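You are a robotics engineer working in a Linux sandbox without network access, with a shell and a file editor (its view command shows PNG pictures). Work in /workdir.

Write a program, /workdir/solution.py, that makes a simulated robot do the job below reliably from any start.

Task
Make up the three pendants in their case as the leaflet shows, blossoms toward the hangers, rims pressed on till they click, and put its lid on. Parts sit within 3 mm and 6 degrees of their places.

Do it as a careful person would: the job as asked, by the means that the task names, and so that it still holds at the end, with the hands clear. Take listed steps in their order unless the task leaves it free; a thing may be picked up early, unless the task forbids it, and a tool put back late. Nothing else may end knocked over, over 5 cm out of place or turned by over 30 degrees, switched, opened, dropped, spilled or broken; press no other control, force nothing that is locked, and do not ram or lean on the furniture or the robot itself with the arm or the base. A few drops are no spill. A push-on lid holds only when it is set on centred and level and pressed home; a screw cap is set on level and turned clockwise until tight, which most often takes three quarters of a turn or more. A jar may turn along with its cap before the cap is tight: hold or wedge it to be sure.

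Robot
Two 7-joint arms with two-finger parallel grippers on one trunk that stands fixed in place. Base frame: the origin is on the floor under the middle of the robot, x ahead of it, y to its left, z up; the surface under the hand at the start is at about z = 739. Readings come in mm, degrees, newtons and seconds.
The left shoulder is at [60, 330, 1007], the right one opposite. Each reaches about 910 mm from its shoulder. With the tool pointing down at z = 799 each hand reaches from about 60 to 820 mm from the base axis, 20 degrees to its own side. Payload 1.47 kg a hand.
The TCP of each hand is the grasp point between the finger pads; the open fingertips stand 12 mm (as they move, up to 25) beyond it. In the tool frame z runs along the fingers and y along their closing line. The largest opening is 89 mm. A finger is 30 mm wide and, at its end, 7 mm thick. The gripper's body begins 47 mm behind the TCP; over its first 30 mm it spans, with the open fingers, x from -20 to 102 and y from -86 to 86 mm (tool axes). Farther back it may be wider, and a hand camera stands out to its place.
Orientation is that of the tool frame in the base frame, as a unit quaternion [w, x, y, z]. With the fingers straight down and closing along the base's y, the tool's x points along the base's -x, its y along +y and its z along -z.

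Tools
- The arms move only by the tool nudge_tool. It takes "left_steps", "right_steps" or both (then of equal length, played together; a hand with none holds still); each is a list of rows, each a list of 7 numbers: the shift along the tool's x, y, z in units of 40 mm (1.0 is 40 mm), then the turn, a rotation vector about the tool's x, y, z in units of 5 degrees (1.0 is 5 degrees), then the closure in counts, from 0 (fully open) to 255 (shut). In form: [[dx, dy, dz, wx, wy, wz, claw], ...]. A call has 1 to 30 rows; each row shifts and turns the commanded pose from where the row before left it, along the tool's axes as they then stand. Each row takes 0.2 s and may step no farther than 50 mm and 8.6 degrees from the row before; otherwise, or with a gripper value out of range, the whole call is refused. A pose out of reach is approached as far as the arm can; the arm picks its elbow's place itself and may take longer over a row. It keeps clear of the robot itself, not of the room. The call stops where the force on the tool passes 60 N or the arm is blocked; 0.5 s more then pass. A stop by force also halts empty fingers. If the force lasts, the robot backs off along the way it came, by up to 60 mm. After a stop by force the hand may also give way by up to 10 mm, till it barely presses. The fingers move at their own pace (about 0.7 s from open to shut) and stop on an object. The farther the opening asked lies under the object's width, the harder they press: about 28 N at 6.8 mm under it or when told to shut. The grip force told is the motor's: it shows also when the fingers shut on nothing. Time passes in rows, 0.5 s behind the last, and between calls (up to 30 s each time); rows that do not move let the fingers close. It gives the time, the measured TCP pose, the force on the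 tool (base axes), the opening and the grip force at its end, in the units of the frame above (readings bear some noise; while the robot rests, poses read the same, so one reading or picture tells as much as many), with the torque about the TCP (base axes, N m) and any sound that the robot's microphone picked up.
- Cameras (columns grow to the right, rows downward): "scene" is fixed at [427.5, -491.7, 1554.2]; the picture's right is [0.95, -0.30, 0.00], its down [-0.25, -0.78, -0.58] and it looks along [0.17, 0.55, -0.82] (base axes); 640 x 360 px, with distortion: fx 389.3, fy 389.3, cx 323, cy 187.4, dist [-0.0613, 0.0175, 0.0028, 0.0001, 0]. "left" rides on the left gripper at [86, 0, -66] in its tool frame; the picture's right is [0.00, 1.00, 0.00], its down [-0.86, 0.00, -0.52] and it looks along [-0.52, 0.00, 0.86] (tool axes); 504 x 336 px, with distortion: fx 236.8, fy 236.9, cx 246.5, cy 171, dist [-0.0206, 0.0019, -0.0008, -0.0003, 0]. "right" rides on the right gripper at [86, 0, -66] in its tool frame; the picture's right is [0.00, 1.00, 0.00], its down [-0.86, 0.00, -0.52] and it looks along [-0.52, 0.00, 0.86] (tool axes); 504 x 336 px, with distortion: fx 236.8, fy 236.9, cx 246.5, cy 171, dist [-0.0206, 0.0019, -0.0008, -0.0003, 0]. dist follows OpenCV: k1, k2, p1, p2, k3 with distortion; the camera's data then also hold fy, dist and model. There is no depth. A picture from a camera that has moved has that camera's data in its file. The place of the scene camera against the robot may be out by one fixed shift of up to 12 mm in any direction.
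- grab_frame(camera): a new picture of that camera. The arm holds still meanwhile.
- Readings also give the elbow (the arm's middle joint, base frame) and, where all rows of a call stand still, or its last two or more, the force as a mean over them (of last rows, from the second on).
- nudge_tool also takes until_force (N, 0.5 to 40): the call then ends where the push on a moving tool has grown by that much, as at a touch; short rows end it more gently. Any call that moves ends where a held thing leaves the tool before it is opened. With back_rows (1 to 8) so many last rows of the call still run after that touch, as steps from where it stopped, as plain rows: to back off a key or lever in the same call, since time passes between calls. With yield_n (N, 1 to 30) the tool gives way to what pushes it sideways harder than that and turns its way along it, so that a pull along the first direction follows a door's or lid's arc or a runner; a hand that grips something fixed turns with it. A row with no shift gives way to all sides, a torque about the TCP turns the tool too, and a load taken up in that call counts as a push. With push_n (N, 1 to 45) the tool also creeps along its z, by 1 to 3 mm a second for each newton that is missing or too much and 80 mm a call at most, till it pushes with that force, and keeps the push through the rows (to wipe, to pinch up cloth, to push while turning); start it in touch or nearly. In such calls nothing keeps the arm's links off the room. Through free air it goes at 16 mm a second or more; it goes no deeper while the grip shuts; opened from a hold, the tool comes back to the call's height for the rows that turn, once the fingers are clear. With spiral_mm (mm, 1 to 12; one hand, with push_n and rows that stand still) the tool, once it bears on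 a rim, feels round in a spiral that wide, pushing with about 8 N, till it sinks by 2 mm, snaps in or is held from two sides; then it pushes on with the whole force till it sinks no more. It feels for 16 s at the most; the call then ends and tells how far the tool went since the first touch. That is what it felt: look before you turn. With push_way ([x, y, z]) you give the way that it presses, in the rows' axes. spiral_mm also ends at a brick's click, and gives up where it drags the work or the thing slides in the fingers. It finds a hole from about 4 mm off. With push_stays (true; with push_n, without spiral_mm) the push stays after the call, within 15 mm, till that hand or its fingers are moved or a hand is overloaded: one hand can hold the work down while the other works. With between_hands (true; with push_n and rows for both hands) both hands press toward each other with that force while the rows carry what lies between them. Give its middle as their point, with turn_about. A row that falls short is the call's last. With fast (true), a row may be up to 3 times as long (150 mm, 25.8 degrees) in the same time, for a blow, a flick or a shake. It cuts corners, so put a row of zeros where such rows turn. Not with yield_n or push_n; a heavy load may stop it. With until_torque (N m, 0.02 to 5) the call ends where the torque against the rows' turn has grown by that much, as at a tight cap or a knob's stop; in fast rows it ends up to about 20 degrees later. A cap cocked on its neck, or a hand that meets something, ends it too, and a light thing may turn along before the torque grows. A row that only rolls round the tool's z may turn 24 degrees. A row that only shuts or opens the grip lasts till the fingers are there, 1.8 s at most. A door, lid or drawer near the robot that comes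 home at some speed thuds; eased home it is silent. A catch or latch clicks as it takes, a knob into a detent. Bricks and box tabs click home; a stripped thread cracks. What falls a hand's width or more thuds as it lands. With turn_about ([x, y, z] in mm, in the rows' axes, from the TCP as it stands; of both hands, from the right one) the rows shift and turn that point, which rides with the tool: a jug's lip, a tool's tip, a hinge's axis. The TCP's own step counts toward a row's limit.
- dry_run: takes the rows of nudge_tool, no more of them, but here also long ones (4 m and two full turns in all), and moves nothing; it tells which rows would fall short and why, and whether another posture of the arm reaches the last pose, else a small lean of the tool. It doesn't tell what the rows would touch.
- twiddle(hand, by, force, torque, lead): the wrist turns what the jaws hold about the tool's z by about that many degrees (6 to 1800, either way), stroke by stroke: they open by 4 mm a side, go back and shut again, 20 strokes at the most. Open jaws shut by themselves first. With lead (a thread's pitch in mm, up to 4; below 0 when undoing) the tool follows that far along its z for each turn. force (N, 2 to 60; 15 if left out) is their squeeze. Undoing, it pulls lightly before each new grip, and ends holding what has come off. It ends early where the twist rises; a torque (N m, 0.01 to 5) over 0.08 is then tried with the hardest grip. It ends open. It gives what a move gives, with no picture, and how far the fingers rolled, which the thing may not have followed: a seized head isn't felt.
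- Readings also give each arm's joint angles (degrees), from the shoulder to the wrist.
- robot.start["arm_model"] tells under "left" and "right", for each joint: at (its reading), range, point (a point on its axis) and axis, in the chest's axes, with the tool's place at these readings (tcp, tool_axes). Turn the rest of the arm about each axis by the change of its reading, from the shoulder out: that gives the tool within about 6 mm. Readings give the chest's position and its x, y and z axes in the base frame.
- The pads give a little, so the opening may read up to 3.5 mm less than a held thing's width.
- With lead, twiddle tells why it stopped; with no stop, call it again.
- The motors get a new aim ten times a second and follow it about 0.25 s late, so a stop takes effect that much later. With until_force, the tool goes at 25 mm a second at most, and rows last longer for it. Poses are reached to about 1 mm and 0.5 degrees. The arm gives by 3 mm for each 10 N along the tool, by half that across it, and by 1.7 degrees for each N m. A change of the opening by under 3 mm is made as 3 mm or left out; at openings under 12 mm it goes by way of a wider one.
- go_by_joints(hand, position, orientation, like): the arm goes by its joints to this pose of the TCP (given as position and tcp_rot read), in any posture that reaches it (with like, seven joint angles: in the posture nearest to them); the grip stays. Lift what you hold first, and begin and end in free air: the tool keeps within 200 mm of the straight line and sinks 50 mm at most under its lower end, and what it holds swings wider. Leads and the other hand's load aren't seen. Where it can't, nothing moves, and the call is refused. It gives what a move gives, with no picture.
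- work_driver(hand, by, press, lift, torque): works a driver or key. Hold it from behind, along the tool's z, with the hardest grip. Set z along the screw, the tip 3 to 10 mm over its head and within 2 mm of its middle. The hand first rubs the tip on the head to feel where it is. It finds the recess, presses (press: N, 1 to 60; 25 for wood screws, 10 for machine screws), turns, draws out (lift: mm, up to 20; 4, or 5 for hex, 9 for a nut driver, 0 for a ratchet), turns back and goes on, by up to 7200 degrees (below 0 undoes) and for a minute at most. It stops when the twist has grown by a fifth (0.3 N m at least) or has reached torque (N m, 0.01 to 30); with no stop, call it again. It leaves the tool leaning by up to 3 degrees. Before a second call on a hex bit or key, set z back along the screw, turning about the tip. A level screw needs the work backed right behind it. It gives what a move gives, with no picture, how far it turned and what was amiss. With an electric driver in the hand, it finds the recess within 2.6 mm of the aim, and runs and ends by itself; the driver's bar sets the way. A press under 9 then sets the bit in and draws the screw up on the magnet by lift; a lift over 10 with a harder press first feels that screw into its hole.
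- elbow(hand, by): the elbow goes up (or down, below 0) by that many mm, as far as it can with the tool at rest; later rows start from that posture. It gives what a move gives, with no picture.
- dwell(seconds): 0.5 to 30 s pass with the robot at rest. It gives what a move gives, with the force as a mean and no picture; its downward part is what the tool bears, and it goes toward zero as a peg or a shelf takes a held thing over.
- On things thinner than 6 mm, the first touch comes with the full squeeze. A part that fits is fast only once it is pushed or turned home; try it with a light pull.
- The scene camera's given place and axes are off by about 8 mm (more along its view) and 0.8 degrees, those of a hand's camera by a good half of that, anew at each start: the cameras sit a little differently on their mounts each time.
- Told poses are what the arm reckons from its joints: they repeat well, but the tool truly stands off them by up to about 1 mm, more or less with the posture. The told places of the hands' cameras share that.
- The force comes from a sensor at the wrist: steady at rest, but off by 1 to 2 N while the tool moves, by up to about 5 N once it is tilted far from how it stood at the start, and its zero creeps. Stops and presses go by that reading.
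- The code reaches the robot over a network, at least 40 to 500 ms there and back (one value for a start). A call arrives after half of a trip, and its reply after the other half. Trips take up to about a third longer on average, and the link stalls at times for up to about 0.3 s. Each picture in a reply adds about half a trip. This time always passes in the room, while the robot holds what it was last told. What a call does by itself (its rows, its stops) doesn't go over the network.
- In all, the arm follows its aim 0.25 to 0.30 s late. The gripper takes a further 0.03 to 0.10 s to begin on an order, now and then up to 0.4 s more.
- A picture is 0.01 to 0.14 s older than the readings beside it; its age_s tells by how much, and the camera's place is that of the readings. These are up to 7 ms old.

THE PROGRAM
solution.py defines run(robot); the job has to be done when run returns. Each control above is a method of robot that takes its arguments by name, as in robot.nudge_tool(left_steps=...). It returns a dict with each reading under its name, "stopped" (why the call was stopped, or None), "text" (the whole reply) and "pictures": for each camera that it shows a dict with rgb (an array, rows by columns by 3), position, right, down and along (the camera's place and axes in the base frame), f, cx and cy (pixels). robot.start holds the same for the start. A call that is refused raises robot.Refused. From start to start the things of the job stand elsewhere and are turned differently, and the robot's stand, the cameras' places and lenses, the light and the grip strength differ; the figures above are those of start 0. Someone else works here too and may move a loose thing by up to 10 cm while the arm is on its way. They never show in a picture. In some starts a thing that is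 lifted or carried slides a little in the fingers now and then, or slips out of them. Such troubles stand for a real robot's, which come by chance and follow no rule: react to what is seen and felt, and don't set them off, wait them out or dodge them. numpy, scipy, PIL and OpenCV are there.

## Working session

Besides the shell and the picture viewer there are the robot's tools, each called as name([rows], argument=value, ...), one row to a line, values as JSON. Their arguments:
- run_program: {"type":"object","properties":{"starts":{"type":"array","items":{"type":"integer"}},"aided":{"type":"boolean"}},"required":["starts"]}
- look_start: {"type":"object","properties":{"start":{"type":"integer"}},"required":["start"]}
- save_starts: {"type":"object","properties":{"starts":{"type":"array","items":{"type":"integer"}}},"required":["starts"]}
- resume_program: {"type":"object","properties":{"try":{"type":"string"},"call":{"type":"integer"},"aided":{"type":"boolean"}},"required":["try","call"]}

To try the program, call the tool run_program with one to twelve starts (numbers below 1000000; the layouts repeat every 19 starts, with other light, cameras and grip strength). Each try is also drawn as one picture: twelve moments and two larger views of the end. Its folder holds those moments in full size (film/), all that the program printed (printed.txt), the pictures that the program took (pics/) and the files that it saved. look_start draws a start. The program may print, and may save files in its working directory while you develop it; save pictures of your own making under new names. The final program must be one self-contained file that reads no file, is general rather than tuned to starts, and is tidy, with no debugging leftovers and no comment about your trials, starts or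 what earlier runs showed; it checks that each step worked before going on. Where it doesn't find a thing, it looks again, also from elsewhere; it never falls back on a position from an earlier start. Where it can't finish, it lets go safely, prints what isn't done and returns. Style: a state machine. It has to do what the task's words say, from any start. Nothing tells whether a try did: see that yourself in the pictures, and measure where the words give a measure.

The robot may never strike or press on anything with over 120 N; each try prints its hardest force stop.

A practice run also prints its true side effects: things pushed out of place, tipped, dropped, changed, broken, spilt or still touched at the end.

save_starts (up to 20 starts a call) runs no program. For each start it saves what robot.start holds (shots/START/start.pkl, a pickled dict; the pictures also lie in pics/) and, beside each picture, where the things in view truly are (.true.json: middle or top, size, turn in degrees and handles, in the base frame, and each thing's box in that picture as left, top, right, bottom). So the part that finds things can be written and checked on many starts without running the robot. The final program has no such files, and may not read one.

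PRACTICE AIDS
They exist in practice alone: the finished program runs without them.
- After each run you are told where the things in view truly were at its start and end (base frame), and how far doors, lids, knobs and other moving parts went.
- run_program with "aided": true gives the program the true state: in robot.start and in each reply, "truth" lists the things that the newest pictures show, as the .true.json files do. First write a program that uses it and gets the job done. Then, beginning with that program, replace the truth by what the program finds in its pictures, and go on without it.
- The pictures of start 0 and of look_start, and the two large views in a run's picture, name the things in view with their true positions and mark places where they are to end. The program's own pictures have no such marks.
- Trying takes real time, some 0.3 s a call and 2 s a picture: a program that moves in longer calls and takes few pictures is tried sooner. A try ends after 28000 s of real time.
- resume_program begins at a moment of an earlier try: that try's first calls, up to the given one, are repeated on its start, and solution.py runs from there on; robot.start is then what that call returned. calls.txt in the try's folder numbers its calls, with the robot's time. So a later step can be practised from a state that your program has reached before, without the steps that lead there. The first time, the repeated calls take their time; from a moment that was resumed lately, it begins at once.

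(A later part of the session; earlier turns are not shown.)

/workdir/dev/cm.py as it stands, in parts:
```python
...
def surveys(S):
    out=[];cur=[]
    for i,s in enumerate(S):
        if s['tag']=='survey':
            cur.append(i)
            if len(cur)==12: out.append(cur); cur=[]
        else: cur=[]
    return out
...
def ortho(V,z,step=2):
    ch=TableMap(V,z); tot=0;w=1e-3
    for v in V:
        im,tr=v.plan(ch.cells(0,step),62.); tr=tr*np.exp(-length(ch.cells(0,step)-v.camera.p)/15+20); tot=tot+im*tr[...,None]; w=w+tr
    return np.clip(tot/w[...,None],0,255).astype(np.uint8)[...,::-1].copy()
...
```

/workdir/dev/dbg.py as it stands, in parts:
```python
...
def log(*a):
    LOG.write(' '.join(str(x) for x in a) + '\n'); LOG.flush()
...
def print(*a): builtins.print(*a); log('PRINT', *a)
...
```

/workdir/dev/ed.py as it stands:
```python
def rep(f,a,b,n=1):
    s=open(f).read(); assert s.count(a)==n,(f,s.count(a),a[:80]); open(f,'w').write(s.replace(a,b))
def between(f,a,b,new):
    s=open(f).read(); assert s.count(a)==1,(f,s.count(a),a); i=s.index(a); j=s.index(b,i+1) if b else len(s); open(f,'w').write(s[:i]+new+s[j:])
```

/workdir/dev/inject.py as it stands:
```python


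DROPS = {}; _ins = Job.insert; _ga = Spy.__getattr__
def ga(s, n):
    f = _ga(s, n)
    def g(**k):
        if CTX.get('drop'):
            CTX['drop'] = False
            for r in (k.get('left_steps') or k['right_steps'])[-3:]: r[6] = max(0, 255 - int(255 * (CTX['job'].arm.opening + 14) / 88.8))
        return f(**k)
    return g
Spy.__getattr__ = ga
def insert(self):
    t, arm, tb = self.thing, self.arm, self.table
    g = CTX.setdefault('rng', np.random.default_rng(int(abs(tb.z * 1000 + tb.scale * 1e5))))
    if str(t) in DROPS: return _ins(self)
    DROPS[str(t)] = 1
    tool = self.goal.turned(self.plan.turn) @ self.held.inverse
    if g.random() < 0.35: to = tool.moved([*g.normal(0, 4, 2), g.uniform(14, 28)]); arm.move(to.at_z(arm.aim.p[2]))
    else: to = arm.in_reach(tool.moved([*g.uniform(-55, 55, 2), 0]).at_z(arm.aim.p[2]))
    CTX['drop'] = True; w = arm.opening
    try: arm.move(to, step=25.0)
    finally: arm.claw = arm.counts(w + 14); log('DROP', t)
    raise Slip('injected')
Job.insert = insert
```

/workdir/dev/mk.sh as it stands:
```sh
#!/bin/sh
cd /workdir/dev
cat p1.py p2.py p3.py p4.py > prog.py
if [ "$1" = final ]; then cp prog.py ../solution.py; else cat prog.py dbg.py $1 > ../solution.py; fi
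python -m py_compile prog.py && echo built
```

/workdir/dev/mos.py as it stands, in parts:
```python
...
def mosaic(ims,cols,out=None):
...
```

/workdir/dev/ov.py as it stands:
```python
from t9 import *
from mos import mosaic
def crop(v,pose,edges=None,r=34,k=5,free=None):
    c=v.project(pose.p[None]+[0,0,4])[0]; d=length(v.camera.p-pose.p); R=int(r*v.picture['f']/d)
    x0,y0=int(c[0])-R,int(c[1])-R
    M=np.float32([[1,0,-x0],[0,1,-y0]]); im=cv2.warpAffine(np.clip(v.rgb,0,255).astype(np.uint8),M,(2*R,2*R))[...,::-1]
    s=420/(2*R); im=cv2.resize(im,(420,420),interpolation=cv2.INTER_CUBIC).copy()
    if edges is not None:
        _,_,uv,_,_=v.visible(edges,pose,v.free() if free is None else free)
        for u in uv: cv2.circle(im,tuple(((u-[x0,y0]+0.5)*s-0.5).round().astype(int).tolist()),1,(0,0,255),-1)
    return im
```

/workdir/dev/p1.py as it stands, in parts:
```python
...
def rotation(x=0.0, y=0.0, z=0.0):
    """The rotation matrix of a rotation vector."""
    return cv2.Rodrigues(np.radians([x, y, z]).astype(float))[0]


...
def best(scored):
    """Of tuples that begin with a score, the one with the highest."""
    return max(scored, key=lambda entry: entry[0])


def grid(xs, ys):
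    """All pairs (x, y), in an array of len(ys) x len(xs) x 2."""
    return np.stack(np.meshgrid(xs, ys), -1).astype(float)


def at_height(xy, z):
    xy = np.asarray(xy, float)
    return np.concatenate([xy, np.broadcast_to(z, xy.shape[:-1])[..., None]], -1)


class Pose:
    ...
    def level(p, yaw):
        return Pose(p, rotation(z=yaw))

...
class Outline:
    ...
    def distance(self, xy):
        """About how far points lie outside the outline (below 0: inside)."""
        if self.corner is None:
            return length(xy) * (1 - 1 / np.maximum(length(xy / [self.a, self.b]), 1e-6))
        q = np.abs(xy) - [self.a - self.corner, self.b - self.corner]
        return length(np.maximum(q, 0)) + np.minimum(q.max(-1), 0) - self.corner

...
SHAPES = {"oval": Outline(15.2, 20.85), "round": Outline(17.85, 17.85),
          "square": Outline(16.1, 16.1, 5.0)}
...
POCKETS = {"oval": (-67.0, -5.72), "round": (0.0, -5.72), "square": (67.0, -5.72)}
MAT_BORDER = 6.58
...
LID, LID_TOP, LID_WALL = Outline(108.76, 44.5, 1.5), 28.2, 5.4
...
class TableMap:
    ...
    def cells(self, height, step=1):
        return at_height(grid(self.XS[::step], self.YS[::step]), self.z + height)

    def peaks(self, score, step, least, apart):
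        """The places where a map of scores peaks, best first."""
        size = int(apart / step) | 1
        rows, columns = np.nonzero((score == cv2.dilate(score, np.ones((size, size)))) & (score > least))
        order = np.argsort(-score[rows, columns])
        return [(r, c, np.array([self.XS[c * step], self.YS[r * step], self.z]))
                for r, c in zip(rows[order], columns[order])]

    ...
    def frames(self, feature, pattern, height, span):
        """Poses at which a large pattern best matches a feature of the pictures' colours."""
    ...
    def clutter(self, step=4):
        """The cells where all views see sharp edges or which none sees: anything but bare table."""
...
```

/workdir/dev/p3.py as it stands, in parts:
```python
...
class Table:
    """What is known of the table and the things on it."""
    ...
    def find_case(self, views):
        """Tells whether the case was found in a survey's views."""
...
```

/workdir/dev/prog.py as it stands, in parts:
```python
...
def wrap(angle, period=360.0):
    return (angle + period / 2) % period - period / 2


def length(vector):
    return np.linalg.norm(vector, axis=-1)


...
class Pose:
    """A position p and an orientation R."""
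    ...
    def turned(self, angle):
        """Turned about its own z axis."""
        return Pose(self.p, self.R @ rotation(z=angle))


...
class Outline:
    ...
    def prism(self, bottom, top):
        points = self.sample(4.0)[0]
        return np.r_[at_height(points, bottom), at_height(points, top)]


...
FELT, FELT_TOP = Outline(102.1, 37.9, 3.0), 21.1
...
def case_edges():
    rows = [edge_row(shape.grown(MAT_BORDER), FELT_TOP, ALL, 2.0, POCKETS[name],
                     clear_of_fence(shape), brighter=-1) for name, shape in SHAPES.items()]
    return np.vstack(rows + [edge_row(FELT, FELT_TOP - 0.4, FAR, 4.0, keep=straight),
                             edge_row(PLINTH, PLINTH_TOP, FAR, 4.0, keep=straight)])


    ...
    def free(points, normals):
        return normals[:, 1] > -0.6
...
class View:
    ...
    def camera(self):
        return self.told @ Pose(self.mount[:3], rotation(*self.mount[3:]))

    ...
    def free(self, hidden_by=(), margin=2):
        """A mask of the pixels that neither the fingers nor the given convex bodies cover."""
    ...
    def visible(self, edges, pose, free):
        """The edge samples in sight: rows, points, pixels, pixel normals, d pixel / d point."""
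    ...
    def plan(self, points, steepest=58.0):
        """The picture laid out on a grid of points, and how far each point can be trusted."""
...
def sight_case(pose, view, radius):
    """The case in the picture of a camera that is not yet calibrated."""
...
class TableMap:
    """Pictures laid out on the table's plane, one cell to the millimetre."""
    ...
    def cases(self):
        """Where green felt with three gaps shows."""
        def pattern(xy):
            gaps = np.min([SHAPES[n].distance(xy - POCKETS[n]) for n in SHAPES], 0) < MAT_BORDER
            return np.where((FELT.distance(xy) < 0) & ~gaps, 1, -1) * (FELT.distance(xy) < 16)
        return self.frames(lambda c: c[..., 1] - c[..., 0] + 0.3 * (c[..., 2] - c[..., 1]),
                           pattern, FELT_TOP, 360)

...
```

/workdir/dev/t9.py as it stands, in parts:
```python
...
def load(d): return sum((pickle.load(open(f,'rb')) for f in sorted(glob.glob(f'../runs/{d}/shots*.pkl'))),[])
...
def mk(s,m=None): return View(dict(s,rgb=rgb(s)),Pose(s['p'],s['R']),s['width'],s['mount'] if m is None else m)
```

run_program(starts=[11,16,2,6], aided=true)

```text
start 11: the program ran to its end; ended at 1677 s after 831 calls; force stops 0; side effects: none; picture: runs/015_start11/film.png
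truly, at the start (base frame, mm): pendant case middle [499.0, 64.0, 759.0], turned 5.0 degrees; oval brass setting middle [530.0, 315.0, 750.0], turned -127.0 degrees; oval picture glass middle [574.0, -108.0, 752.0], turned -161.0 degrees; round brass setting middle [486.0, -107.0, 750.0], turned 26.0 degrees; round picture glass middle [440.0, 208.0, 752.0], turned 98.0 degrees; square brass setting middle [726.0, 154.0, 750.0], turned 176.0 degrees; square picture glass middle [580.0, 242.0, 752.0], turned 27.0 degrees; glazed case lid middle [733.0, -13.0, 770.0], turned -85.0 degrees; oval bronze rim middle [624.0, -226.0, 751.0], turned 176.0 degrees; round bronze rim middle [752.0, -214.0, 751.0], turned -102.0 degrees; square bronze rim middle [660.0, 332.0, 751.0], turned 159.0 degrees; purple painted pane middle [529.0, -400.0, 794.0], turned -92.0 degrees; blue painted pane middle [569.0, -402.0, 794.0], turned -92.0 degrees; red painted pane middle [608.0, -403.0, 794.0], turned -92.0 degrees; pane rack middle [589.0, -402.0, 758.0], turned -92.0 degrees; yellow painted pane middle [648.0, -405.0, 794.0], turned -92.0 degrees
truly, at the end (base frame, mm): pendant case middle [496.0, 74.0, 759.0], turned 5.0 degrees; oval brass setting middle [429.0, 69.0, 772.0], turned 6.0 degrees; oval picture glass middle [429.0, 62.0, 777.0], turned 5.0 degrees; round brass setting middle [495.0, 75.0, 772.0], turned 5.0 degrees; round picture glass middle [496.0, 68.0, 777.0], turned 7.0 degrees; square brass setting middle [564.0, 80.0, 772.0], turned 4.0 degrees; square picture glass middle [564.0, 74.0, 777.0], turned 4.0 degrees; glazed case lid middle [495.0, 75.0, 785.0], turned 5.0 degrees; oval bronze rim middle [429.0, 62.0, 777.0], turned -175.0 degrees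; round bronze rim middle [496.0, 68.0, 777.0], turned -143.0 degrees; square bronze rim middle [564.0, 74.0, 777.0], turned -86.0 degrees; purple painted pane middle [529.0, -400.0, 794.0], turned -92.0 degrees; blue painted pane middle [569.0, -402.0, 794.0], turned -92.0 degrees; red painted pane middle [608.0, -403.0, 794.0], turned -92.0 degrees; pane rack middle [589.0, -402.0, 758.0], turned -92.0 degrees; lantern base middle [587.0, -567.0, 808.0], turned -92.0 degrees
truly, parts that move: brown carton back bottom flap turns from 90 (shut) to 0 (open) degrees: 0 at the start, 0 to 0 on the way, 0 at the end; brown carton back wall turns from 90 (shut) to 0 (open) degrees: 178 at the start, 178 to 178 on the way, 178 at the end; brown carton right bottom flap turns from 90 (shut) to 0 (open) degrees: -0 at the start, -0 to -0 on the way, -0 at the end; brown carton right wall turns from 90 (shut) to 0 (open) degrees: 2 at the start, 2 to 2 on the way, 2 at the end
insert: injected
aim: something slipped out of the right hand
insert: injected
insert: injected
insert: injected
insert: injected
insert: injected
aim: something slipped out of the left hand
insert: injected
insert: injected
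insert: injected
aim: something slipped out of the right hand
insert: injected
check: the lid does not seem to sit in its place
hunt: the lid is not where it was lost
The pendants are made up and the lid is on.

start 16: the program ran to its end; ended at 1826 s after 855 calls; force stops 0; side effects: none; picture: runs/015_start16/film.png
truly, at the start (base frame, mm): pendant case middle [480.0, -144.0, 755.0], turned -130.0 degrees; oval brass setting middle [613.0, 101.0, 746.0], turned -143.0 degrees; oval picture glass middle [582.0, -353.0, 748.0], turned -62.0 degrees; round brass setting middle [316.0, -206.0, 746.0], turned 61.0 degrees; round picture glass middle [713.0, -210.0, 748.0], turned -106.0 degrees; square brass setting middle [521.0, 149.0, 746.0], turned 150.0 degrees; square picture glass middle [458.0, 69.0, 748.0], turned 62.0 degrees; glazed case lid middle [733.0, -28.0, 766.0], turned 88.0 degrees; oval bronze rim middle [641.0, -256.0, 747.0], turned -86.0 degrees; round bronze rim middle [488.0, -379.0, 747.0], turned 20.0 degrees; square bronze rim middle [699.0, 175.0, 747.0], turned -167.0 degrees; purple painted pane middle [525.0, -562.0, 790.0], turned -91.0 degrees; blue painted pane middle [565.0, -563.0, 790.0], turned -91.0 degrees; red painted pane middle [605.0, -563.0, 790.0], turned -91.0 degrees; red tape gun middle [600.0, 354.0, 771.0], turned 4.0 degrees; pane rack middle [585.0, -563.0, 754.0], turned -91.0 degrees
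truly, at the end (base frame, mm): pendant case middle [479.0, -144.0, 755.0], turned -130.0 degrees; oval brass setting middle [525.0, -91.0, 768.0], turned -130.0 degrees; oval picture glass middle [520.0, -87.0, 774.0], turned -129.0 degrees; round brass setting middle [479.0, -144.0, 768.0], turned -130.0 degrees; round picture glass middle [474.0, -140.0, 774.0], turned -129.0 degrees; square brass setting middle [435.0, -198.0, 768.0], turned -130.0 degrees; square picture glass middle [430.0, -194.0, 774.0], turned -130.0 degrees; glazed case lid middle [480.0, -144.0, 782.0], turned 50.0 degrees; oval bronze rim middle [520.0, -87.0, 774.0], turned -129.0 degrees; round bronze rim middle [474.0, -140.0, 774.0], turned 44.0 degrees; square bronze rim middle [430.0, -194.0, 774.0], turned -130.0 degrees; purple painted pane middle [525.0, -562.0, 790.0], turned -91.0 degrees; brown carton back bottom flap middle [481.0, 569.0, 753.0], turned to 0.0 degrees (shut 90.0, open 0.0); blue painted pane middle [565.0, -563.0, 790.0], turned -91.0 degrees; brown carton right wall middle [569.0, 537.0, 746.0], turned to 2.0 degrees (shut 90.0, open 0.0); brown carton back wall middle [570.0, 568.0, 753.0], turned to 178.0 degrees (shut 90.0, open 0.0)
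truly, parts that move: brown carton right bottom flap turns from 90 (shut) to 0 (open) degrees: -0 at the start, -0 to -0 on the way, -0 at the end; brown carton back bottom flap turns from 90 (shut) to 0 (open) degrees: 0 at the start, 0 to 0 on the way, 0 at the end; brown carton right wall turns from 90 (shut) to 0 (open) degrees: 2 at the start, 2 to 2 on the way, 2 at the end; brown carton back wall turns from 90 (shut) to 0 (open) degrees: 178 at the start, 178 to 178 on the way, 178 at the end; brown carton right top flap turns from 90 (shut) to 0 (open) degrees: -0 at the start, -0 to -0 on the way, -0 at the end; brown carton back top flap turns from 90 (shut) to 0 (open) degrees: 0 at the start, 0 to 0 on the way, 0 at the end; brown carton left bottom flap turns from 90 (shut) to 0 (open) degrees: 0 at the start, 0 to 0 on the way, 0 at the end
insert: injected
insert: injected
insert: injected
insert: injected
insert: injected
insert: injected
insert: injected
insert: injected
look: the oval rim is not where it was
hunt: the oval rim is not where it was lost
insert: injected
insert: injected
The pendants are made up and the lid is on.

start 2: the program ran to its end; ended at 1543 s after 784 calls; force stops 0; side effects: none; picture: runs/015_start2/film.png
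truly, at the start (base frame, mm): pendant case middle [477.0, -191.0, 761.0], turned -87.0 degrees; oval brass setting middle [641.0, -37.0, 752.0], turned 63.0 degrees; oval picture glass middle [550.0, -496.0, 754.0], turned 165.0 degrees; round brass setting middle [383.0, -360.0, 752.0], turned -120.0 degrees; round picture glass middle [500.0, 67.0, 754.0], turned -160.0 degrees; square brass setting middle [759.0, -85.0, 752.0], turned 93.0 degrees; square picture glass middle [740.0, -23.0, 754.0], turned -8.0 degrees; glazed case lid middle [718.0, -239.0, 772.0], turned 85.0 degrees; oval bronze rim middle [607.0, -441.0, 753.0], turned 87.0 degrees; round bronze rim middle [596.0, -344.0, 753.0], turned 16.0 degrees; square bronze rim middle [521.0, -9.0, 753.0], turned -129.0 degrees; purple painted pane middle [518.0, -595.0, 797.0], turned -95.0 degrees; blue painted pane middle [557.0, -599.0, 797.0], turned -95.0 degrees; red painted pane middle [597.0, -602.0, 797.0], turned -95.0 degrees; red tape gun middle [656.0, 314.0, 777.0], turned 0.0 degrees; pane rack middle [577.0, -600.0, 761.0], turned -95.0 degrees
truly, at the end (base frame, mm): pendant case middle [476.0, -193.0, 761.0], turned -88.0 degrees; oval brass setting middle [475.0, -126.0, 773.0], turned -88.0 degrees; oval picture glass middle [469.0, -126.0, 779.0], turned -87.0 degrees; round brass setting middle [477.0, -193.0, 773.0], turned -86.0 degrees; round picture glass middle [472.0, -193.0, 779.0], turned -84.0 degrees; square brass setting middle [480.0, -259.0, 773.0], turned -88.0 degrees; square picture glass middle [474.0, -259.0, 779.0], turned -87.0 degrees; glazed case lid middle [477.0, -193.0, 787.0], turned 93.0 degrees; oval bronze rim middle [469.0, -127.0, 778.0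], turned 92.0 degrees; round bronze rim middle [471.0, -193.0, 778.0], turned 54.0 degrees; square bronze rim middle [474.0, -259.0, 778.0], turned -178.0 degrees; purple painted pane middle [518.0, -595.0, 797.0], turned -95.0 degrees; blue painted pane middle [557.0, -599.0, 797.0], turned -95.0 degrees; brown carton back bottom flap middle [552.0, 536.0, 759.0], turned to 0.0 degrees (shut 90.0, open 0.0); red painted pane middle [597.0, -602.0, 797.0], turned -95.0 degrees; pane rack middle [577.0, -600.0, 761.0], turned -95.0 degrees
truly, parts that move: brown carton back bottom flap turns from 90 (shut) to 0 (open) degrees: 0 at the start, 0 to 0 on the way, 0 at the end; brown carton right bottom flap turns from 90 (shut) to 0 (open) degrees: -0 at the start, -0 to -0 on the way, -0 at the end; brown carton back wall turns from 90 (shut) to 0 (open) degrees: 178 at the start, 178 to 178 on the way, 178 at the end; brown carton right wall turns from 90 (shut) to 0 (open) degrees: 2 at the start, 2 to 2 on the way, 2 at the end; brown carton right top flap turns from 90 (shut) to 0 (open) degrees: -0 at the start, -0 to -0 on the way, -0 at the end; brown carton back top flap turns from 90 (shut) to 0 (open) degrees: 0 at the start, 0 to 0 on the way, 0 at the end
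survey: the case was not found
survey: the case was not found
insert: injected
insert: injected
insert: injected
insert: injected
insert: injected
insert: injected
insert: injected
insert: injected
insert: injected
insert: injected
The pendants are made up and the lid is on.

start 6: the program ran to its end; ended at 1742 s after 734 calls; force stops 0; side effects: none; picture: runs/015_start6/film.png
truly, at the start (base frame, mm): pendant case middle [568.0, 23.0, 746.0], turned -89.0 degrees; oval brass setting middle [467.0, 266.0, 738.0], turned 180.0 degrees; oval picture glass middle [557.0, -140.0, 740.0], turned -11.0 degrees; round brass setting middle [473.0, -178.0, 738.0], turned 111.0 degrees; round picture glass middle [549.0, 273.0, 740.0], turned 133.0 degrees; square brass setting middle [748.0, 198.0, 738.0], turned -145.0 degrees; square picture glass middle [669.0, 171.0, 740.0], turned 177.0 degrees; glazed case lid middle [696.0, -14.0, 757.0], turned -86.0 degrees; oval bronze rim middle [688.0, -189.0, 739.0], turned -92.0 degrees; round bronze rim middle [574.0, -232.0, 739.0], turned -148.0 degrees; square bronze rim middle [572.0, 190.0, 739.0], turned -1.0 degrees; purple painted pane middle [558.0, -389.0, 783.0], turned -87.0 degrees; red tape gun middle [579.0, 531.0, 763.0], turned 8.0 degrees; blue painted pane middle [598.0, -387.0, 783.0], turned -87.0 degrees; red painted pane middle [639.0, -385.0, 783.0], turned -87.0 degrees; pane rack middle [619.0, -386.0, 747.0], turned -87.0 degrees
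truly, at the end (base frame, mm): pendant case middle [568.0, 23.0, 746.0], turned -89.0 degrees; oval brass setting middle [567.0, 89.0, 759.0], turned -89.0 degrees; oval picture glass middle [562.0, 89.0, 764.0], turned -89.0 degrees; round brass setting middle [569.0, 23.0, 759.0], turned -88.0 degrees; round picture glass middle [564.0, 22.0, 764.0], turned -88.0 degrees; square brass setting middle [570.0, -42.0, 759.0], turned -90.0 degrees; square picture glass middle [564.0, -43.0, 764.0], turned -90.0 degrees; glazed case lid middle [568.0, 23.0, 772.0], turned -89.0 degrees; oval bronze rim middle [561.0, 89.0, 764.0], turned -89.0 degrees; round bronze rim middle [563.0, 23.0, 764.0], turned -128.0 degrees; square bronze rim middle [564.0, -42.0, 764.0], turned -90.0 degrees; purple painted pane middle [558.0, -389.0, 783.0], turned -87.0 degrees; blue painted pane middle [598.0, -387.0, 783.0], turned -87.0 degrees; red tape gun middle [579.0, 531.0, 763.0], turned 8.0 degrees; brown carton back bottom flap middle [446.0, 737.0, 745.0], turned to 0.0 degrees (shut 90.0, open 0.0); red painted pane middle [639.0, -385.0, 783.0], turned -87.0 degrees
truly, parts that move: brown carton back bottom flap turns from 90 (shut) to 0 (open) degrees: 0 at the start, 0 to 0 on the way, 0 at the end; brown carton right wall turns from 90 (shut) to 0 (open) degrees: 2 at the start, 2 to 2 on the way, 2 at the end; brown carton back wall turns from 90 (shut) to 0 (open) degrees: 178 at the start, 178 to 178 on the way, 178 at the end
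insert: injected
insert: injected
insert: injected
insert: injected
insert: injected
insert: injected
insert: injected
insert: injected
insert: injected
look: the round rim is not where it was
pick: something slipped out of the right hand
insert: injected
The pendants are made up and the lid is on.
```

```bash
cd /workdir/dev && grep -E "sight|PRINT|== calib" ../runs/015_start2/log.txt | head -24 | cut -c1-100; awk '/DROP lid/{f=1} f' ../runs/015_start11/log.txt | awk '/== aim lid/{f=1} f' | grep -v shot | sed -E 's/ q \[[^]]*\]//' | cut -c1-150 | head -32; grep -E "round glass" ../runs/015_start2/log.txt | grep -vE "^==" | cut -c1-140
```

```text
    sight 0.22 [548.5, 390.5, 725.3] -3.6
    sight 0.21 [551.5, 388.9, 729.8] 176.4
    sight 0.25 [616.2, 387.0, 723.2] -3.8
    sight 0.25 [617.7, 390.0, 714.4] 176.2
    sight 0.34 [472.6, -195.3, 757.3] -88.8
    sight 0.31 [475.9, -198.2, 760.3] 91.2
    sight 0.25 [602.8, 225.0, 703.5] 176.0
    sight 0.27 [598.5, 256.4, 758.7] -4.0
PRINT survey: the case was not found
    sight 0.33 [466.1, -192.1, 745.1] -87.6
    sight 0.33 [470.1, -196.4, 751.2] 92.8
    sight 0.21 [582.3, 253.8, 708.5] -179.3
    sight 0.15 [639.9, 214.3, 771.0] -7.5
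    sight 0.25 [562.0, 388.0, 747.6] -3.8
    sight 0.25 [561.6, 388.4, 747.0] 176.2
    sight 0.04 [800.6, 424.6, 755.7] -95.0
    sight 0.08 [799.7, 423.2, 756.1] 85.2
PRINT survey: the case was not found
    sight 0.15 [558.7, 386.1, 735.5] -3.3
    sight 0.15 [558.8, 386.1, 735.5] 176.7
    sight 0.2 [603.3, 239.0, 728.0] 176.0
    sight 0.25 [611.4, 263.6, 744.8] -4.3
    sight 0.11 [625.1, 383.8, 742.2] 0.1
    sight 0.12 [627.2, 382.3, 728.5] 179.8
== aim lid
    768 1559.7 nu l 14  [432.2, 121.5, 854.7] F [-0.7, -0.6, -1.7]  w 17.1  
    fit refind_held 0.34 [431.42, 119.93, 799.3] yaw -175.2 tilt 0.6 moved [0.09, 0.81, -0.1] 0.2
    fit refind_case 0.48 [498.0, 65.56, 746.13] yaw 4.6 tilt 0.0 moved [0.2, -0.05, -0.44] -0.1
    fit refind_case 0.48 [498.0, 65.56, 746.13] yaw 4.6 tilt 0.0 moved [0.2, -0.05, -0.44] -0.1
    ERR held lid excess -0.0 ([-1.5, -1.3], 4.3, -0.2, 'tilt', 0.6, 0) [0.56, 1.77, 55.39]
    goal [498.0, 65.56, 761.44] tool [498.49, 67.6, 816.82]
== insert lid
    770 1562.9 nu l 11  [499.1, 67.9, 826.4] F [-0.9, -0.7, -1.6]  w 17.1  
    771 1564.5 nu l 14 {'until_force': 4.0} [498.4, 67.4, 824.3] F [-0.8, -1.1, -1.4] ('T', [0.07, 0.01, 0.04]) w 17.1 stopped in row 5 (left hand): t
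    772 1566.2 nu l 9 {'until_force': 8} [497.3, 68.1, 821.5] F [-0.4, -1.5, -1.7] ('T', [0.04, -0.07, 0.02]) w 17.1 stopped in row 5 (left hand): the
    773 1577.9 nu l 6 {'push_n': 10, 'spiral_mm': 2.5} [494.3, 75.9, 820.2] F [1.3, -2.5, 4.5] ('T', [0.05, -0.11, 0.04]) w 17.1  {'the left tool went
    774 1579.5 nu l 2  [494.2, 75.9, 820.3] F [-0.5, -0.6, 0.4]  w 25.5  
    775 1581.0 nu l 4  [492.2, 77.0, 839.4] F [-0.4, -0.7, 0.5]  w 25.5  
== check lid
    776 1582.5 nu l 4  [495.0, 114.0, 861.7] F [-0.6, -0.6, 0.3]  w 66.9  
    778 1584.1 nu l 4  [455.0, 65.4, 862.0] F [-0.9, -0.8, 0.4]  w 66.9  
    fit check 0.38 [495.3, 69.89, 762.25] yaw -175.8 tilt 0.7 moved [0.1, 1.53, 0.82] 1.1
PRINT check: the lid does not seem to sit in its place
== recover lid
    780 1585.7 nu l 2  [455.1, 65.5, 861.9] F [-0.6, -0.7, 0.4]  w 74.8  
    781 1587.1 nu l 4  [454.1, 64.6, 885.3] F [-0.7, -0.7, 0.5]  w 74.8  
== choose lid
== hunt lid
    782 1591.6 nu l 18  [511.8, 78.5, 878.8] F [-0.8, -0.9, 0.8]  w 66.9  
    784 1595.2 nu l 14  [492.1, 82.8, 878.1] F [-0.5, -0.9, 0.6]  w 66.9  
    786 1599.3 nu l 16  [479.8, 62.6, 878.5] F [-0.4, -0.9, 0.5]  w 66.9  
    788 1602.8 nu l 13  [490.9, 48.4, 878.1] F [-0.7, -0.7, 0.5]  w 66.9  
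    fit refind_case 0.33 [496.0, 75.14, 746.4] yaw 4.9 tilt 0.0 moved [0.0, 0.59, -0.17] 0.3
    fit refind_case 0.34 [496.06, 74.67, 746.18] yaw 4.6 tilt 0.0 moved [-0.34, 1.11, -0.39] 0.0
    SCORE hunt 0.0  ([-1.4, -1.1], -3.5, -0.2, 'tilt', 5.1, 0)
PRINT hunt: the lid is not where it was lost
    found round glass False ([0.3, -0.4], 0.6, -0.0, 'tilt', 0.0, 0)
    plan round glass left roll -69 grip -120 tilt 0 h 3.2 cost 0.7 turn 0 spot None 
    ERR look round glass ([-0.7, -1.0], 0.9, -0.2, 'tilt', 0.0, 0)
    ERR held round glass excess 0.1 ([-0.6, -0.4], 0.4, -0.3, 'tilt', 0.1, 0) [-0.91, -0.01, 27.35]
    ERR held round glass excess 0.1 ([-1.0, 0.0], 0.0, -0.1, 'tilt', 0.3, 0) [-0.81, -0.1, 27.58]
DROP round glass
    HUNT round glass h 0.0 in case [-40.2, -67.4, -0.1] from last 38.0 done False
    plan round glass right roll -25 grip -30 tilt 0 h 3.2 cost 0.2 turn 0 spot None 
    ERR look round glass ([-0.0, 0.3], 1.1, -0.6, 'tilt', 0.0, 0)
    ERR held round glass excess 0.1 ([0.4, 0.4], 0.8, -0.5, 'tilt', 0.3, 0) [0.25, -0.11, 27.24]
    ERR held round glass excess 0.1 ([0.4, 0.0], -0.1, -0.6, 'tilt', 0.2, 0) [0.28, 0.06, 27.54]
    ERR check round glass ([-0.2, 0.2], -0.1, -0.5, 'tilt', 0.8, 0)
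    TRUE seat-minus-thing round glass ([0.3, -0.3], -0.7, 0.0, 'tilt', 0.0, 0) [773.0, 784.0] case [477.0, -192.0, 761.0] -87.0
```

```bash
cd /workdir/dev && cat > v4.py <<'E'
from cm import *
S=load('015_start2'); ims=[]
for ids in surveys(S)[:3]:
    V=[mk(S[i]) for i in ids]
    for v in V: v.mount=np.zeros(6)
    im=ortho(V,739.)
    for p in TableMap(V,739.).cases():
        c=p(FELT.prism(0,0))[:,:2]; print(p.p,p.yaw)
        for x,y in c: cv2.circle(im,(int((x-220)/2),int((y+620)/2)),1,(255,0,255),-1)
    ims.append(im)
mosaic(ims,3,'../view/a.png')
E
python v4.py; cat t9.py | head -30
```

```text
[552. 380. 739.] -0.0
[620. 380. 739.] -0.0
[ 476. -196.  739.] -85.00000000000001
[608. 252. 739.] 180.0
[ 472. -196.  739.] -85.00000000000001
[608. 244. 739.] 175.0
[548. 384. 739.] -0.0
[792. 420. 739.] -95.0
[552. 376. 739.] 5.0
[616. 252. 739.] 180.0
[616. 380. 739.] 5.0
[ 476. -188.  739.] -85.00000000000001
import pickle,prog
from prog import *
import glob
def load(d): return sum((pickle.load(open(f,'rb')) for f in sorted(glob.glob(f'../runs/{d}/shots*.pkl'))),[])
def rgb(s): return s['rgb'] if s['rgb'].ndim==3 else cv2.imdecode(s['rgb'],1)
def mk(s,m=None): return View(dict(s,rgb=rgb(s)),Pose(s['p'],s['R']),s['width'],s['mount'] if m is None else m)
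```

View /workdir/view/a.png

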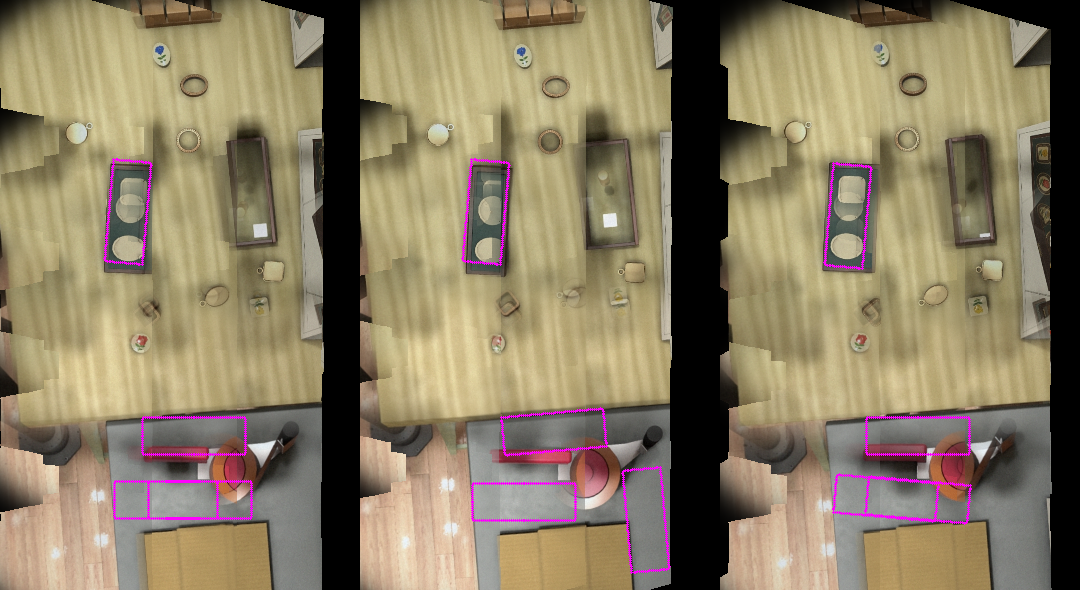

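```bash
cd /workdir/dev && cat > fc.py <<'E'
from cm import *
import os
from multiprocessing import Pool
def sets():
    seen=set(); out=[]
    for d in sorted(os.listdir('../runs'))[::-1]:
        st=d.split('_')[-1]
        if st in seen: continue
        try: S=load(d); ids=surveys(S)
        except Exception: continue
        if not ids: continue
        seen.add(st)
        fin=next((s for s in S if s['tag']=='look'),None)
        if not fin: continue
        for k in ids:
            if any(s['tag']=='calibrate' for s in S[:k[0]]): break
            out.append((f'{d}:{k[0]}',[S[i] for i in k],Pose(*fin['case']).p,Pose(*fin['case']).yaw,fin['scale']))
    return out
def f(e):
    n,S,p,yaw,sc=e; V=[mk(s,np.zeros(6)) for s in S]
    C=TableMap(V,739.).cases(); rank=[i for i,c in enumerate(C) if length((c.p-p)[:2])<25]
    o=f'{n:16s} z{p[2]:.0f} s{sc:.2f} rank {rank}'
    if rank:
        pose=C[rank[0]]; o+=f' off {np.round((pose.p-p)[:2])} {wrap(pose.yaw-yaw):.0f} '
        outline = pose(FELT.prism(FELT_TOP, FELT_TOP))[None]
        for view in sorted(V, key=lambda v: -v.plan(outline, 62.0)[1].sum())[:3]:
            r=[sight_case(pose.turned(t),view,12) for t in (0,180)]
            r.sort(key=lambda e:abs(wrap(e[1].yaw-yaw)))
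            o+=f'| c{view.plan(outline, 62.0)[1].mean():.2f} {r[0][0]:.2f}/{r[1][0]:.2f} e{length(r[0][1].p-p):.0f} '
    return o
if __name__=='__main__':
    cv2.setNumThreads(1)
    with Pool(2) as P: print('\n'.join(P.map(f,sets())))
E
export OMP_NUM_THREADS=1 OPENBLAS_NUM_THREADS=1; time python fc.py
```

```text
015_start6:0     z734 s0.98 rank [0] off [ 4. -3.] -1 | c1.00 0.66/0.50 e9 | c1.00 0.59/0.44 e8 | c0.46 0.57/0.44 e9 
015_start2:0     z748 s0.99 rank [2] off [-1. -4.] 2 | c0.88 0.34/0.31 e11 | c0.86 0.63/0.38 e12 | c0.70 0.18/0.12 e21 
015_start2:12    z748 s0.99 rank [0] off [-5. -4.] 2 | c0.88 0.33/0.33 e11 | c0.78 0.61/0.45 e13 | c0.59 0.61/0.44 e12 
015_start2:24    z748 s0.99 rank [3] off [-1.  4.] 2 | c1.00 0.68/0.55 e13 | c0.91 0.67/0.46 e14 | c0.83 0.61/0.45 e15 
015_start16:0    z742 s1.05 rank [0] off [-4.  0.] -0 | c0.73 0.62/0.44 e13 | c0.68 0.66/0.49 e15 | c0.65 0.56/0.41 e13 
015_start11:0    z746 s1.01 rank [0] off [ 1. -0.] 1 | c0.92 0.64/0.53 e6 | c0.65 0.65/0.50 e6 | c0.57 0.59/0.47 e5 
014_start17:0    z741 s1.02 rank [0] off [0. 1.] 1 | c1.00 0.66/0.53 e7 | c0.98 0.61/0.49 e10 | c0.43 0.57/0.46 e8 
014_start12:0    z747 s1.01 rank [0] off [-1.  0.] 2 | c1.00 0.64/0.45 e9 | c1.00 0.71/0.58 e7 | c0.44 0.59/0.44 e9 
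013_start15:0    z742 s1.04 rank [0] off [-0.  7.] 0 | c1.00 0.62/0.45 e13 | c1.00 0.69/0.57 e14 | c0.47 0.61/0.47 e16 
013_start13:0    z733 s1.00 rank [0] off [-1. -1.] 2 | c1.00 0.74/0.61 e9 | c0.84 0.71/0.59 e8 | c0.66 0.61/0.48 e8 
010_start29:0    z742 s0.97 rank [0] off [-2. -0.] -2 | c1.00 0.65/0.49 e12 | c0.99 0.61/0.46 e8 | c0.43 0.50/0.46 e10 
010_start28:0    z733 s1.02 rank [0] off [2. 6.] 1 | c1.00 0.71/0.59 e9 | c0.79 0.59/0.40 e12 | c0.79 0.66/0.52 e9 
010_start26:0    z737 s0.98 rank [0] off [-1. -1.] -1 | c1.00 0.70/0.58 e2 | c1.00 0.66/0.53 e9 | c0.47 0.58/0.43 e13 
010_start21:0    z748 s0.99 rank [0] off [-1.  3.] -3 | c1.00 0.72/0.55 e3 | c0.89 0.66/0.51 e3 | c0.76 0.64/0.42 e4 
010_start20:0    z749 s1.02 rank [0] off [ 1. -4.] -2 | c1.00 0.73/0.59 e9 | c1.00 0.70/0.57 e8 | c0.53 0.60/0.48 e11 
008_start4:0     z738 s0.98 rank [0] off [0. 2.] -2 | c1.00 0.70/0.58 e7 | c0.93 0.72/0.59 e14 | c0.55 0.63/0.51 e16 
008_start3:0     z748 s0.98 rank [0] off [-1.  3.] -3 | c1.00 0.56/0.42 e12 | c1.00 0.70/0.56 e10 | c0.48 0.60/0.44 e12 
real	0m6.960s
user	0m10.668s
sys	0m0.527s
```

```bash
cd /workdir/dev && cat > v5.py <<'E'
from fc import *
S=load('015_start2'); ims=[]
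for ids in surveys(S)[:2]:
    V=[mk(S[i],np.zeros(6)) for i in ids]
    pose=[c for c in TableMap(V,739.).cases() if c.p[1]<0][0]
    outline = pose(FELT.prism(FELT_TOP, FELT_TOP))[None]
    v=max(V, key=lambda v: v.plan(outline, 62.0)[1].sum()); s,p=sight_case(pose,v,12)
    print(v.camera.p,[round(sight_case(pose,v,r)[0],2) for r in (12,13,16,20,30)])
    im=cv2.resize(v.rgb[...,::-1].astype(np.uint8),None,fx=1.5,fy=1.5)
    for u in v.visible(case_edges(),p,v.free())[2]: cv2.circle(im,tuple((u*1.5).astype(int).tolist()),1,(0,0,255),-1)
    ims.append(im)
mosaic(ims,2,'../view/a.png')
E
python v5.py
```

```text
[ 606.2 -340.3  999.9] [np.float64(0.34), np.float64(0.41), np.float64(0.41), np.float64(0.61), np.float64(0.61)]
[ 583.8 -364.5  999.1] [np.float64(0.33), np.float64(0.38), np.float64(0.33), np.float64(0.33), np.float64(0.59)]
```

View /workdir/view/a.png

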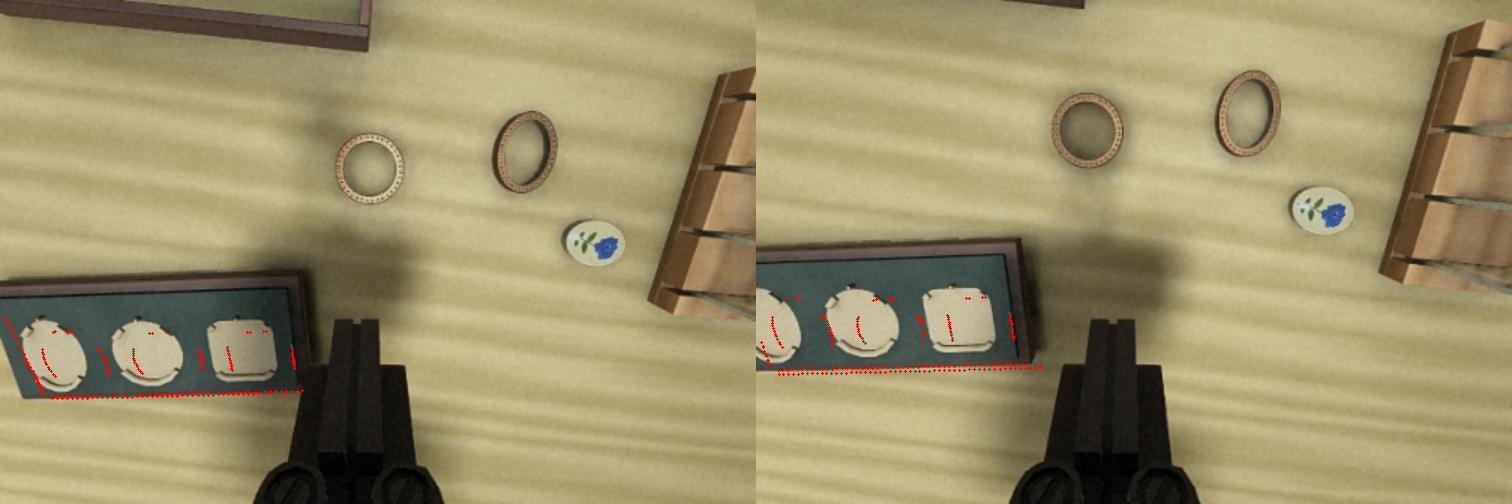

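```bash
cd /workdir/dev && cat > e4.py <<'E'
from ed import *
between('p1.py','''    def frames(self''','''    def clutter(self''','''    def frames(self, feature, patterns, height, span):
        """Poses at which a feature of the pictures' colours best matches all of some large patterns."""
        step = 4
        total, weight = 0.0, 1e-3
        for view in self.views:
            image, trust = view.plan(self.cells(height, step), 62.0)
            if trust.any():
                value = feature(np.log(image + 10))
                total, weight = total + (value - np.median(value[trust > 0])) * trust, weight + trust
        image = (total / weight).astype(np.float32)
        xy = at_height(grid(np.arange(-34, 35), np.arange(-34, 35)) * step, 0)

        def contrast(more, less):
            kernel = np.float32(more / more.sum() - less / less.sum())
            return cv2.filter2D(image, -1, kernel, borderType=cv2.BORDER_CONSTANT)
        yaws = np.arange(0, span, 5)
        scores = np.array([[contrast(*pattern) for pattern in patterns((xy @ rotation(z=yaw))[..., :2])]
                           for yaw in yaws]).min(1)
        return [Pose.level(place, yaws[scores[:, r, c].argmax()])
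                for r, c, place in self.peaks(scores.max(0), step, 0.03, 100)[:5]]

    def cases(self):
        """Where green felt with three gaps shows."""
        def patterns(xy):
            gaps = [SHAPES[name].distance(xy - POCKETS[name]) < MAT_BORDER for name in SHAPES]
            return [((FELT.distance(xy) < 0) & ~np.any(gaps, 0), gap) for gap in gaps]
        return self.frames(lambda c: c[..., 1] - c[..., 0] + 0.3 * (c[..., 2] - c[..., 1]),
                           patterns, FELT_TOP, 360)

    def lids(self):
        """Where a dark, not green frame of the lid's size shows."""
        def patterns(xy):
            out = np.abs(LID.distance(xy) + LID_WALL / 2)
            return [((out < 5) & half, (out > 16) & (out < 28) & half)
                    for half in (xy[..., 1] > 0, xy[..., 1] < 0)]
        return self.frames(lambda c: 0.5 * c[..., 0] - 1.5 * c[..., 1], patterns, LID_TOP / 2, 180)

''')
between('p3.py','''            view = max(views, key=lambda v: v.plan(outline''','''        score, pose = best(found)
        if score > 0.35''','''            seeing = sorted(views, key=lambda view: -view.plan(outline, 62.0)[1].sum())[:2]
            for turn in (0, 180):
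                fits = [sight_case(pose.turned(turn), view, 40) for view in seeing]
                found.append((np.mean([score for score, _ in fits]), best(fits)[1]))
''')
E
python e4.py && ./mk.sh inject.py && cat > fc2.py <<'E'
from fc import *
_pk=TableMap.peaks; SC=[]
def pk(self,score,*a):
    o=_pk(self,score,*a); SC.append([round(float(score[r,c]),2) for r,c,_ in o[:4]]); return o
TableMap.peaks=pk
def g(e):
    n,S,p,yaw,sc=e; V=[mk(s,np.zeros(6)) for s in S]; T=Table(739.); SC.clear()
    ok=T.find_case(V); V=[mk(s) for s in S]
    q=next(q for q in S[-1]['truth'] if 'lid' in q['name'] and 'case' in q['name'])
    L=TableMap(V,p[2]).lids()
    return f"{n:16s} {ok} {np.round((T.case.p-p)[:2])} {wrap(T.case.yaw-yaw):.0f} {SC[0]} lid rank {[(i,round(length(c.p[:2]-q['centre'][:2]))) for i,c in enumerate(L) if length(c.p[:2]-q['centre'][:2])<30]} {SC[1]}"
if __name__=='__main__':
    cv2.setNumThreads(1)
    with Pool(2) as P: print('\n'.join(P.map(g,sets())))
E
export OMP_NUM_THREADS=1 OPENBLAS_NUM_THREADS=1; time python fc2.py
```

```text
builtmultiprocessing.pool.RemoteTraceback: 
"""
Traceback (most recent call last):
  File "/workdir/dev/fc2.py", line 11, in g
    return f"{n:16s} {ok} {np.round((T.case.p-p)[:2])} {wrap(T.case.yaw-yaw):.0f} {SC[0]} lid rank {[(i,round(length(c.p[:2]-q['centre'][:2]))) for i,c in enumerate(L) if length(c.p[:2]-q['centre'][:2])<30]} {SC[1]}"
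                                     ^^^^^^^^
AttributeError: 'NoneType' object has no attribute 'p'
"""

The above exception was the direct cause of the following exception:

Traceback (most recent call last):
  File "/workdir/dev/fc2.py", line 14, in <module>
    with Pool(2) as P: print('\n'.join(P.map(g,sets())))
                                       ~~~~~^^^^^^^^^^
AttributeError: 'NoneType' object has no attribute 'p'

real	0m23.421s
user	0m44.341s
sys	0m0.579s
```

```bash
cd /workdir/dev && python - <<'E'
s=open('fc2.py').read()
s=s.replace("def g(e):","_sc=prog.sight_case; SS=[]\ndef sc_(*a):\n    o=_sc(*a); SS.append(int(100*o[0])); return o\nprog.sight_case=sc_\ndef g(e):\n    SS.clear()").replace("{ok} {np.round((T.case.p-p)[:2])} {wrap(T.case.yaw-yaw):.0f}","{ok and (np.round((T.case.p-p)[:2]).tolist(),round(wrap(T.case.yaw-yaw)))} {SS[:4]} {max(SS[4:],default=0)}")
open('fc2.py','w').write(s)
E
export OMP_NUM_THREADS=1 OPENBLAS_NUM_THREADS=1; time python fc2.py
```

```text
015_start6:0     ([0.0, -4.0], 0) [22, 21, 23, 22] 65 [0.29, 0.16, 0.12, 0.12] lid rank [(0, 2)] [0.74, 0.53, 0.47, 0.38]
015_start2:0     False [24, 23, 25, 23] 28 [0.28, 0.13, 0.13, 0.09] lid rank [(0, 4)] [0.65, 0.61, 0.42, 0.36]
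015_start2:12    False [17, 25, 17, 26] 37 [0.31, 0.14, 0.13, 0.11] lid rank [(1, 2)] [0.66, 0.63, 0.39, 0.37]
015_start2:24    False [18, 24, 18, 25] 15 [0.27, 0.11, 0.11, 0.11] lid rank [(0, 4)] [0.73, 0.58, 0.38, 0.35]
015_start16:0    ([4.0, -8.0], 0) [16, 27, 26, 27] 66 [0.26, 0.23, 0.12, 0.12] lid rank [(1, 3)] [0.55, 0.55, 0.38, 0.32]
015_start11:0    ([4.0, 4.0], 0) [64, 65, 53, 50] 38 [0.34, 0.32, 0.22, 0.21] lid rank [(0, 3)] [0.69, 0.6, 0.56, 0.46]
014_start17:0    ([-2.0, -4.0], 0) [66, 61, 53, 49] 43 [0.28, 0.23, 0.2, 0.17] lid rank [(0, 5)] [0.74, 0.59, 0.42, 0.34]
014_start12:0    ([1.0, 7.0], 0) [12, 17, 13, 16] 71 [0.3, 0.16, 0.14, 0.11] lid rank [(0, 4)] [0.72, 0.51, 0.38, 0.36]
013_start15:0    ([3.0, -5.0], 0) [21, 31, 21, 28] 68 [0.3, 0.24, 0.17, 0.14] lid rank [(0, 3)] [0.76, 0.58, 0.45, 0.43]
013_start13:0    ([-2.0, -1.0], 0) [19, 23, 17, 22] 73 [0.41, 0.22, 0.16, 0.16] lid rank [(0, 3)] [0.61, 0.54, 0.46, 0.29]
010_start29:0    ([-6.0, 4.0], 0) [11, 19, 16, 19] 65 [0.33, 0.25, 0.15, 0.14] lid rank [(0, 4)] [0.62, 0.46, 0.46, 0.36]
010_start28:0    ([-3.0, 5.0], 0) [70, 58, 59, 39] 40 [0.24, 0.21, 0.19, 0.15] lid rank [(0, 3)] [0.7, 0.54, 0.43, 0.3]
010_start26:0    ([-1.0, 1.0], 0) [19, 31, 20, 30] 70 [0.38, 0.26, 0.2, 0.17] lid rank [(0, 0)] [0.57, 0.51, 0.48, 0.34]
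010_start21:0    ([-2.0, 0.0], 0) [25, 28, 26, 27] 71 [0.34, 0.16, 0.14, 0.14] lid rank [(0, 2)] [0.75, 0.65, 0.47, 0.36]
010_start20:0    ([2.0, 5.0], 0) [11, 11, 10, 13] 72 [0.35, 0.27, 0.18, 0.17] lid rank [(0, 1)] [0.63, 0.48, 0.48, 0.48]
008_start4:0     ([-5.0, 4.0], 0) [12, 17, 8, 19] 71 [0.34, 0.3, 0.16, 0.13] lid rank [(0, 4)] [0.63, 0.5, 0.42, 0.3]
008_start3:0     ([-0.0, 4.0], 0) [21, 26, 24, 20] 70 [0.26, 0.24, 0.22, 0.16] lid rank [(0, 1)] [0.73, 0.52, 0.46, 0.29]
real	0m29.553s
user	0m53.785s
sys	0m0.624s
```

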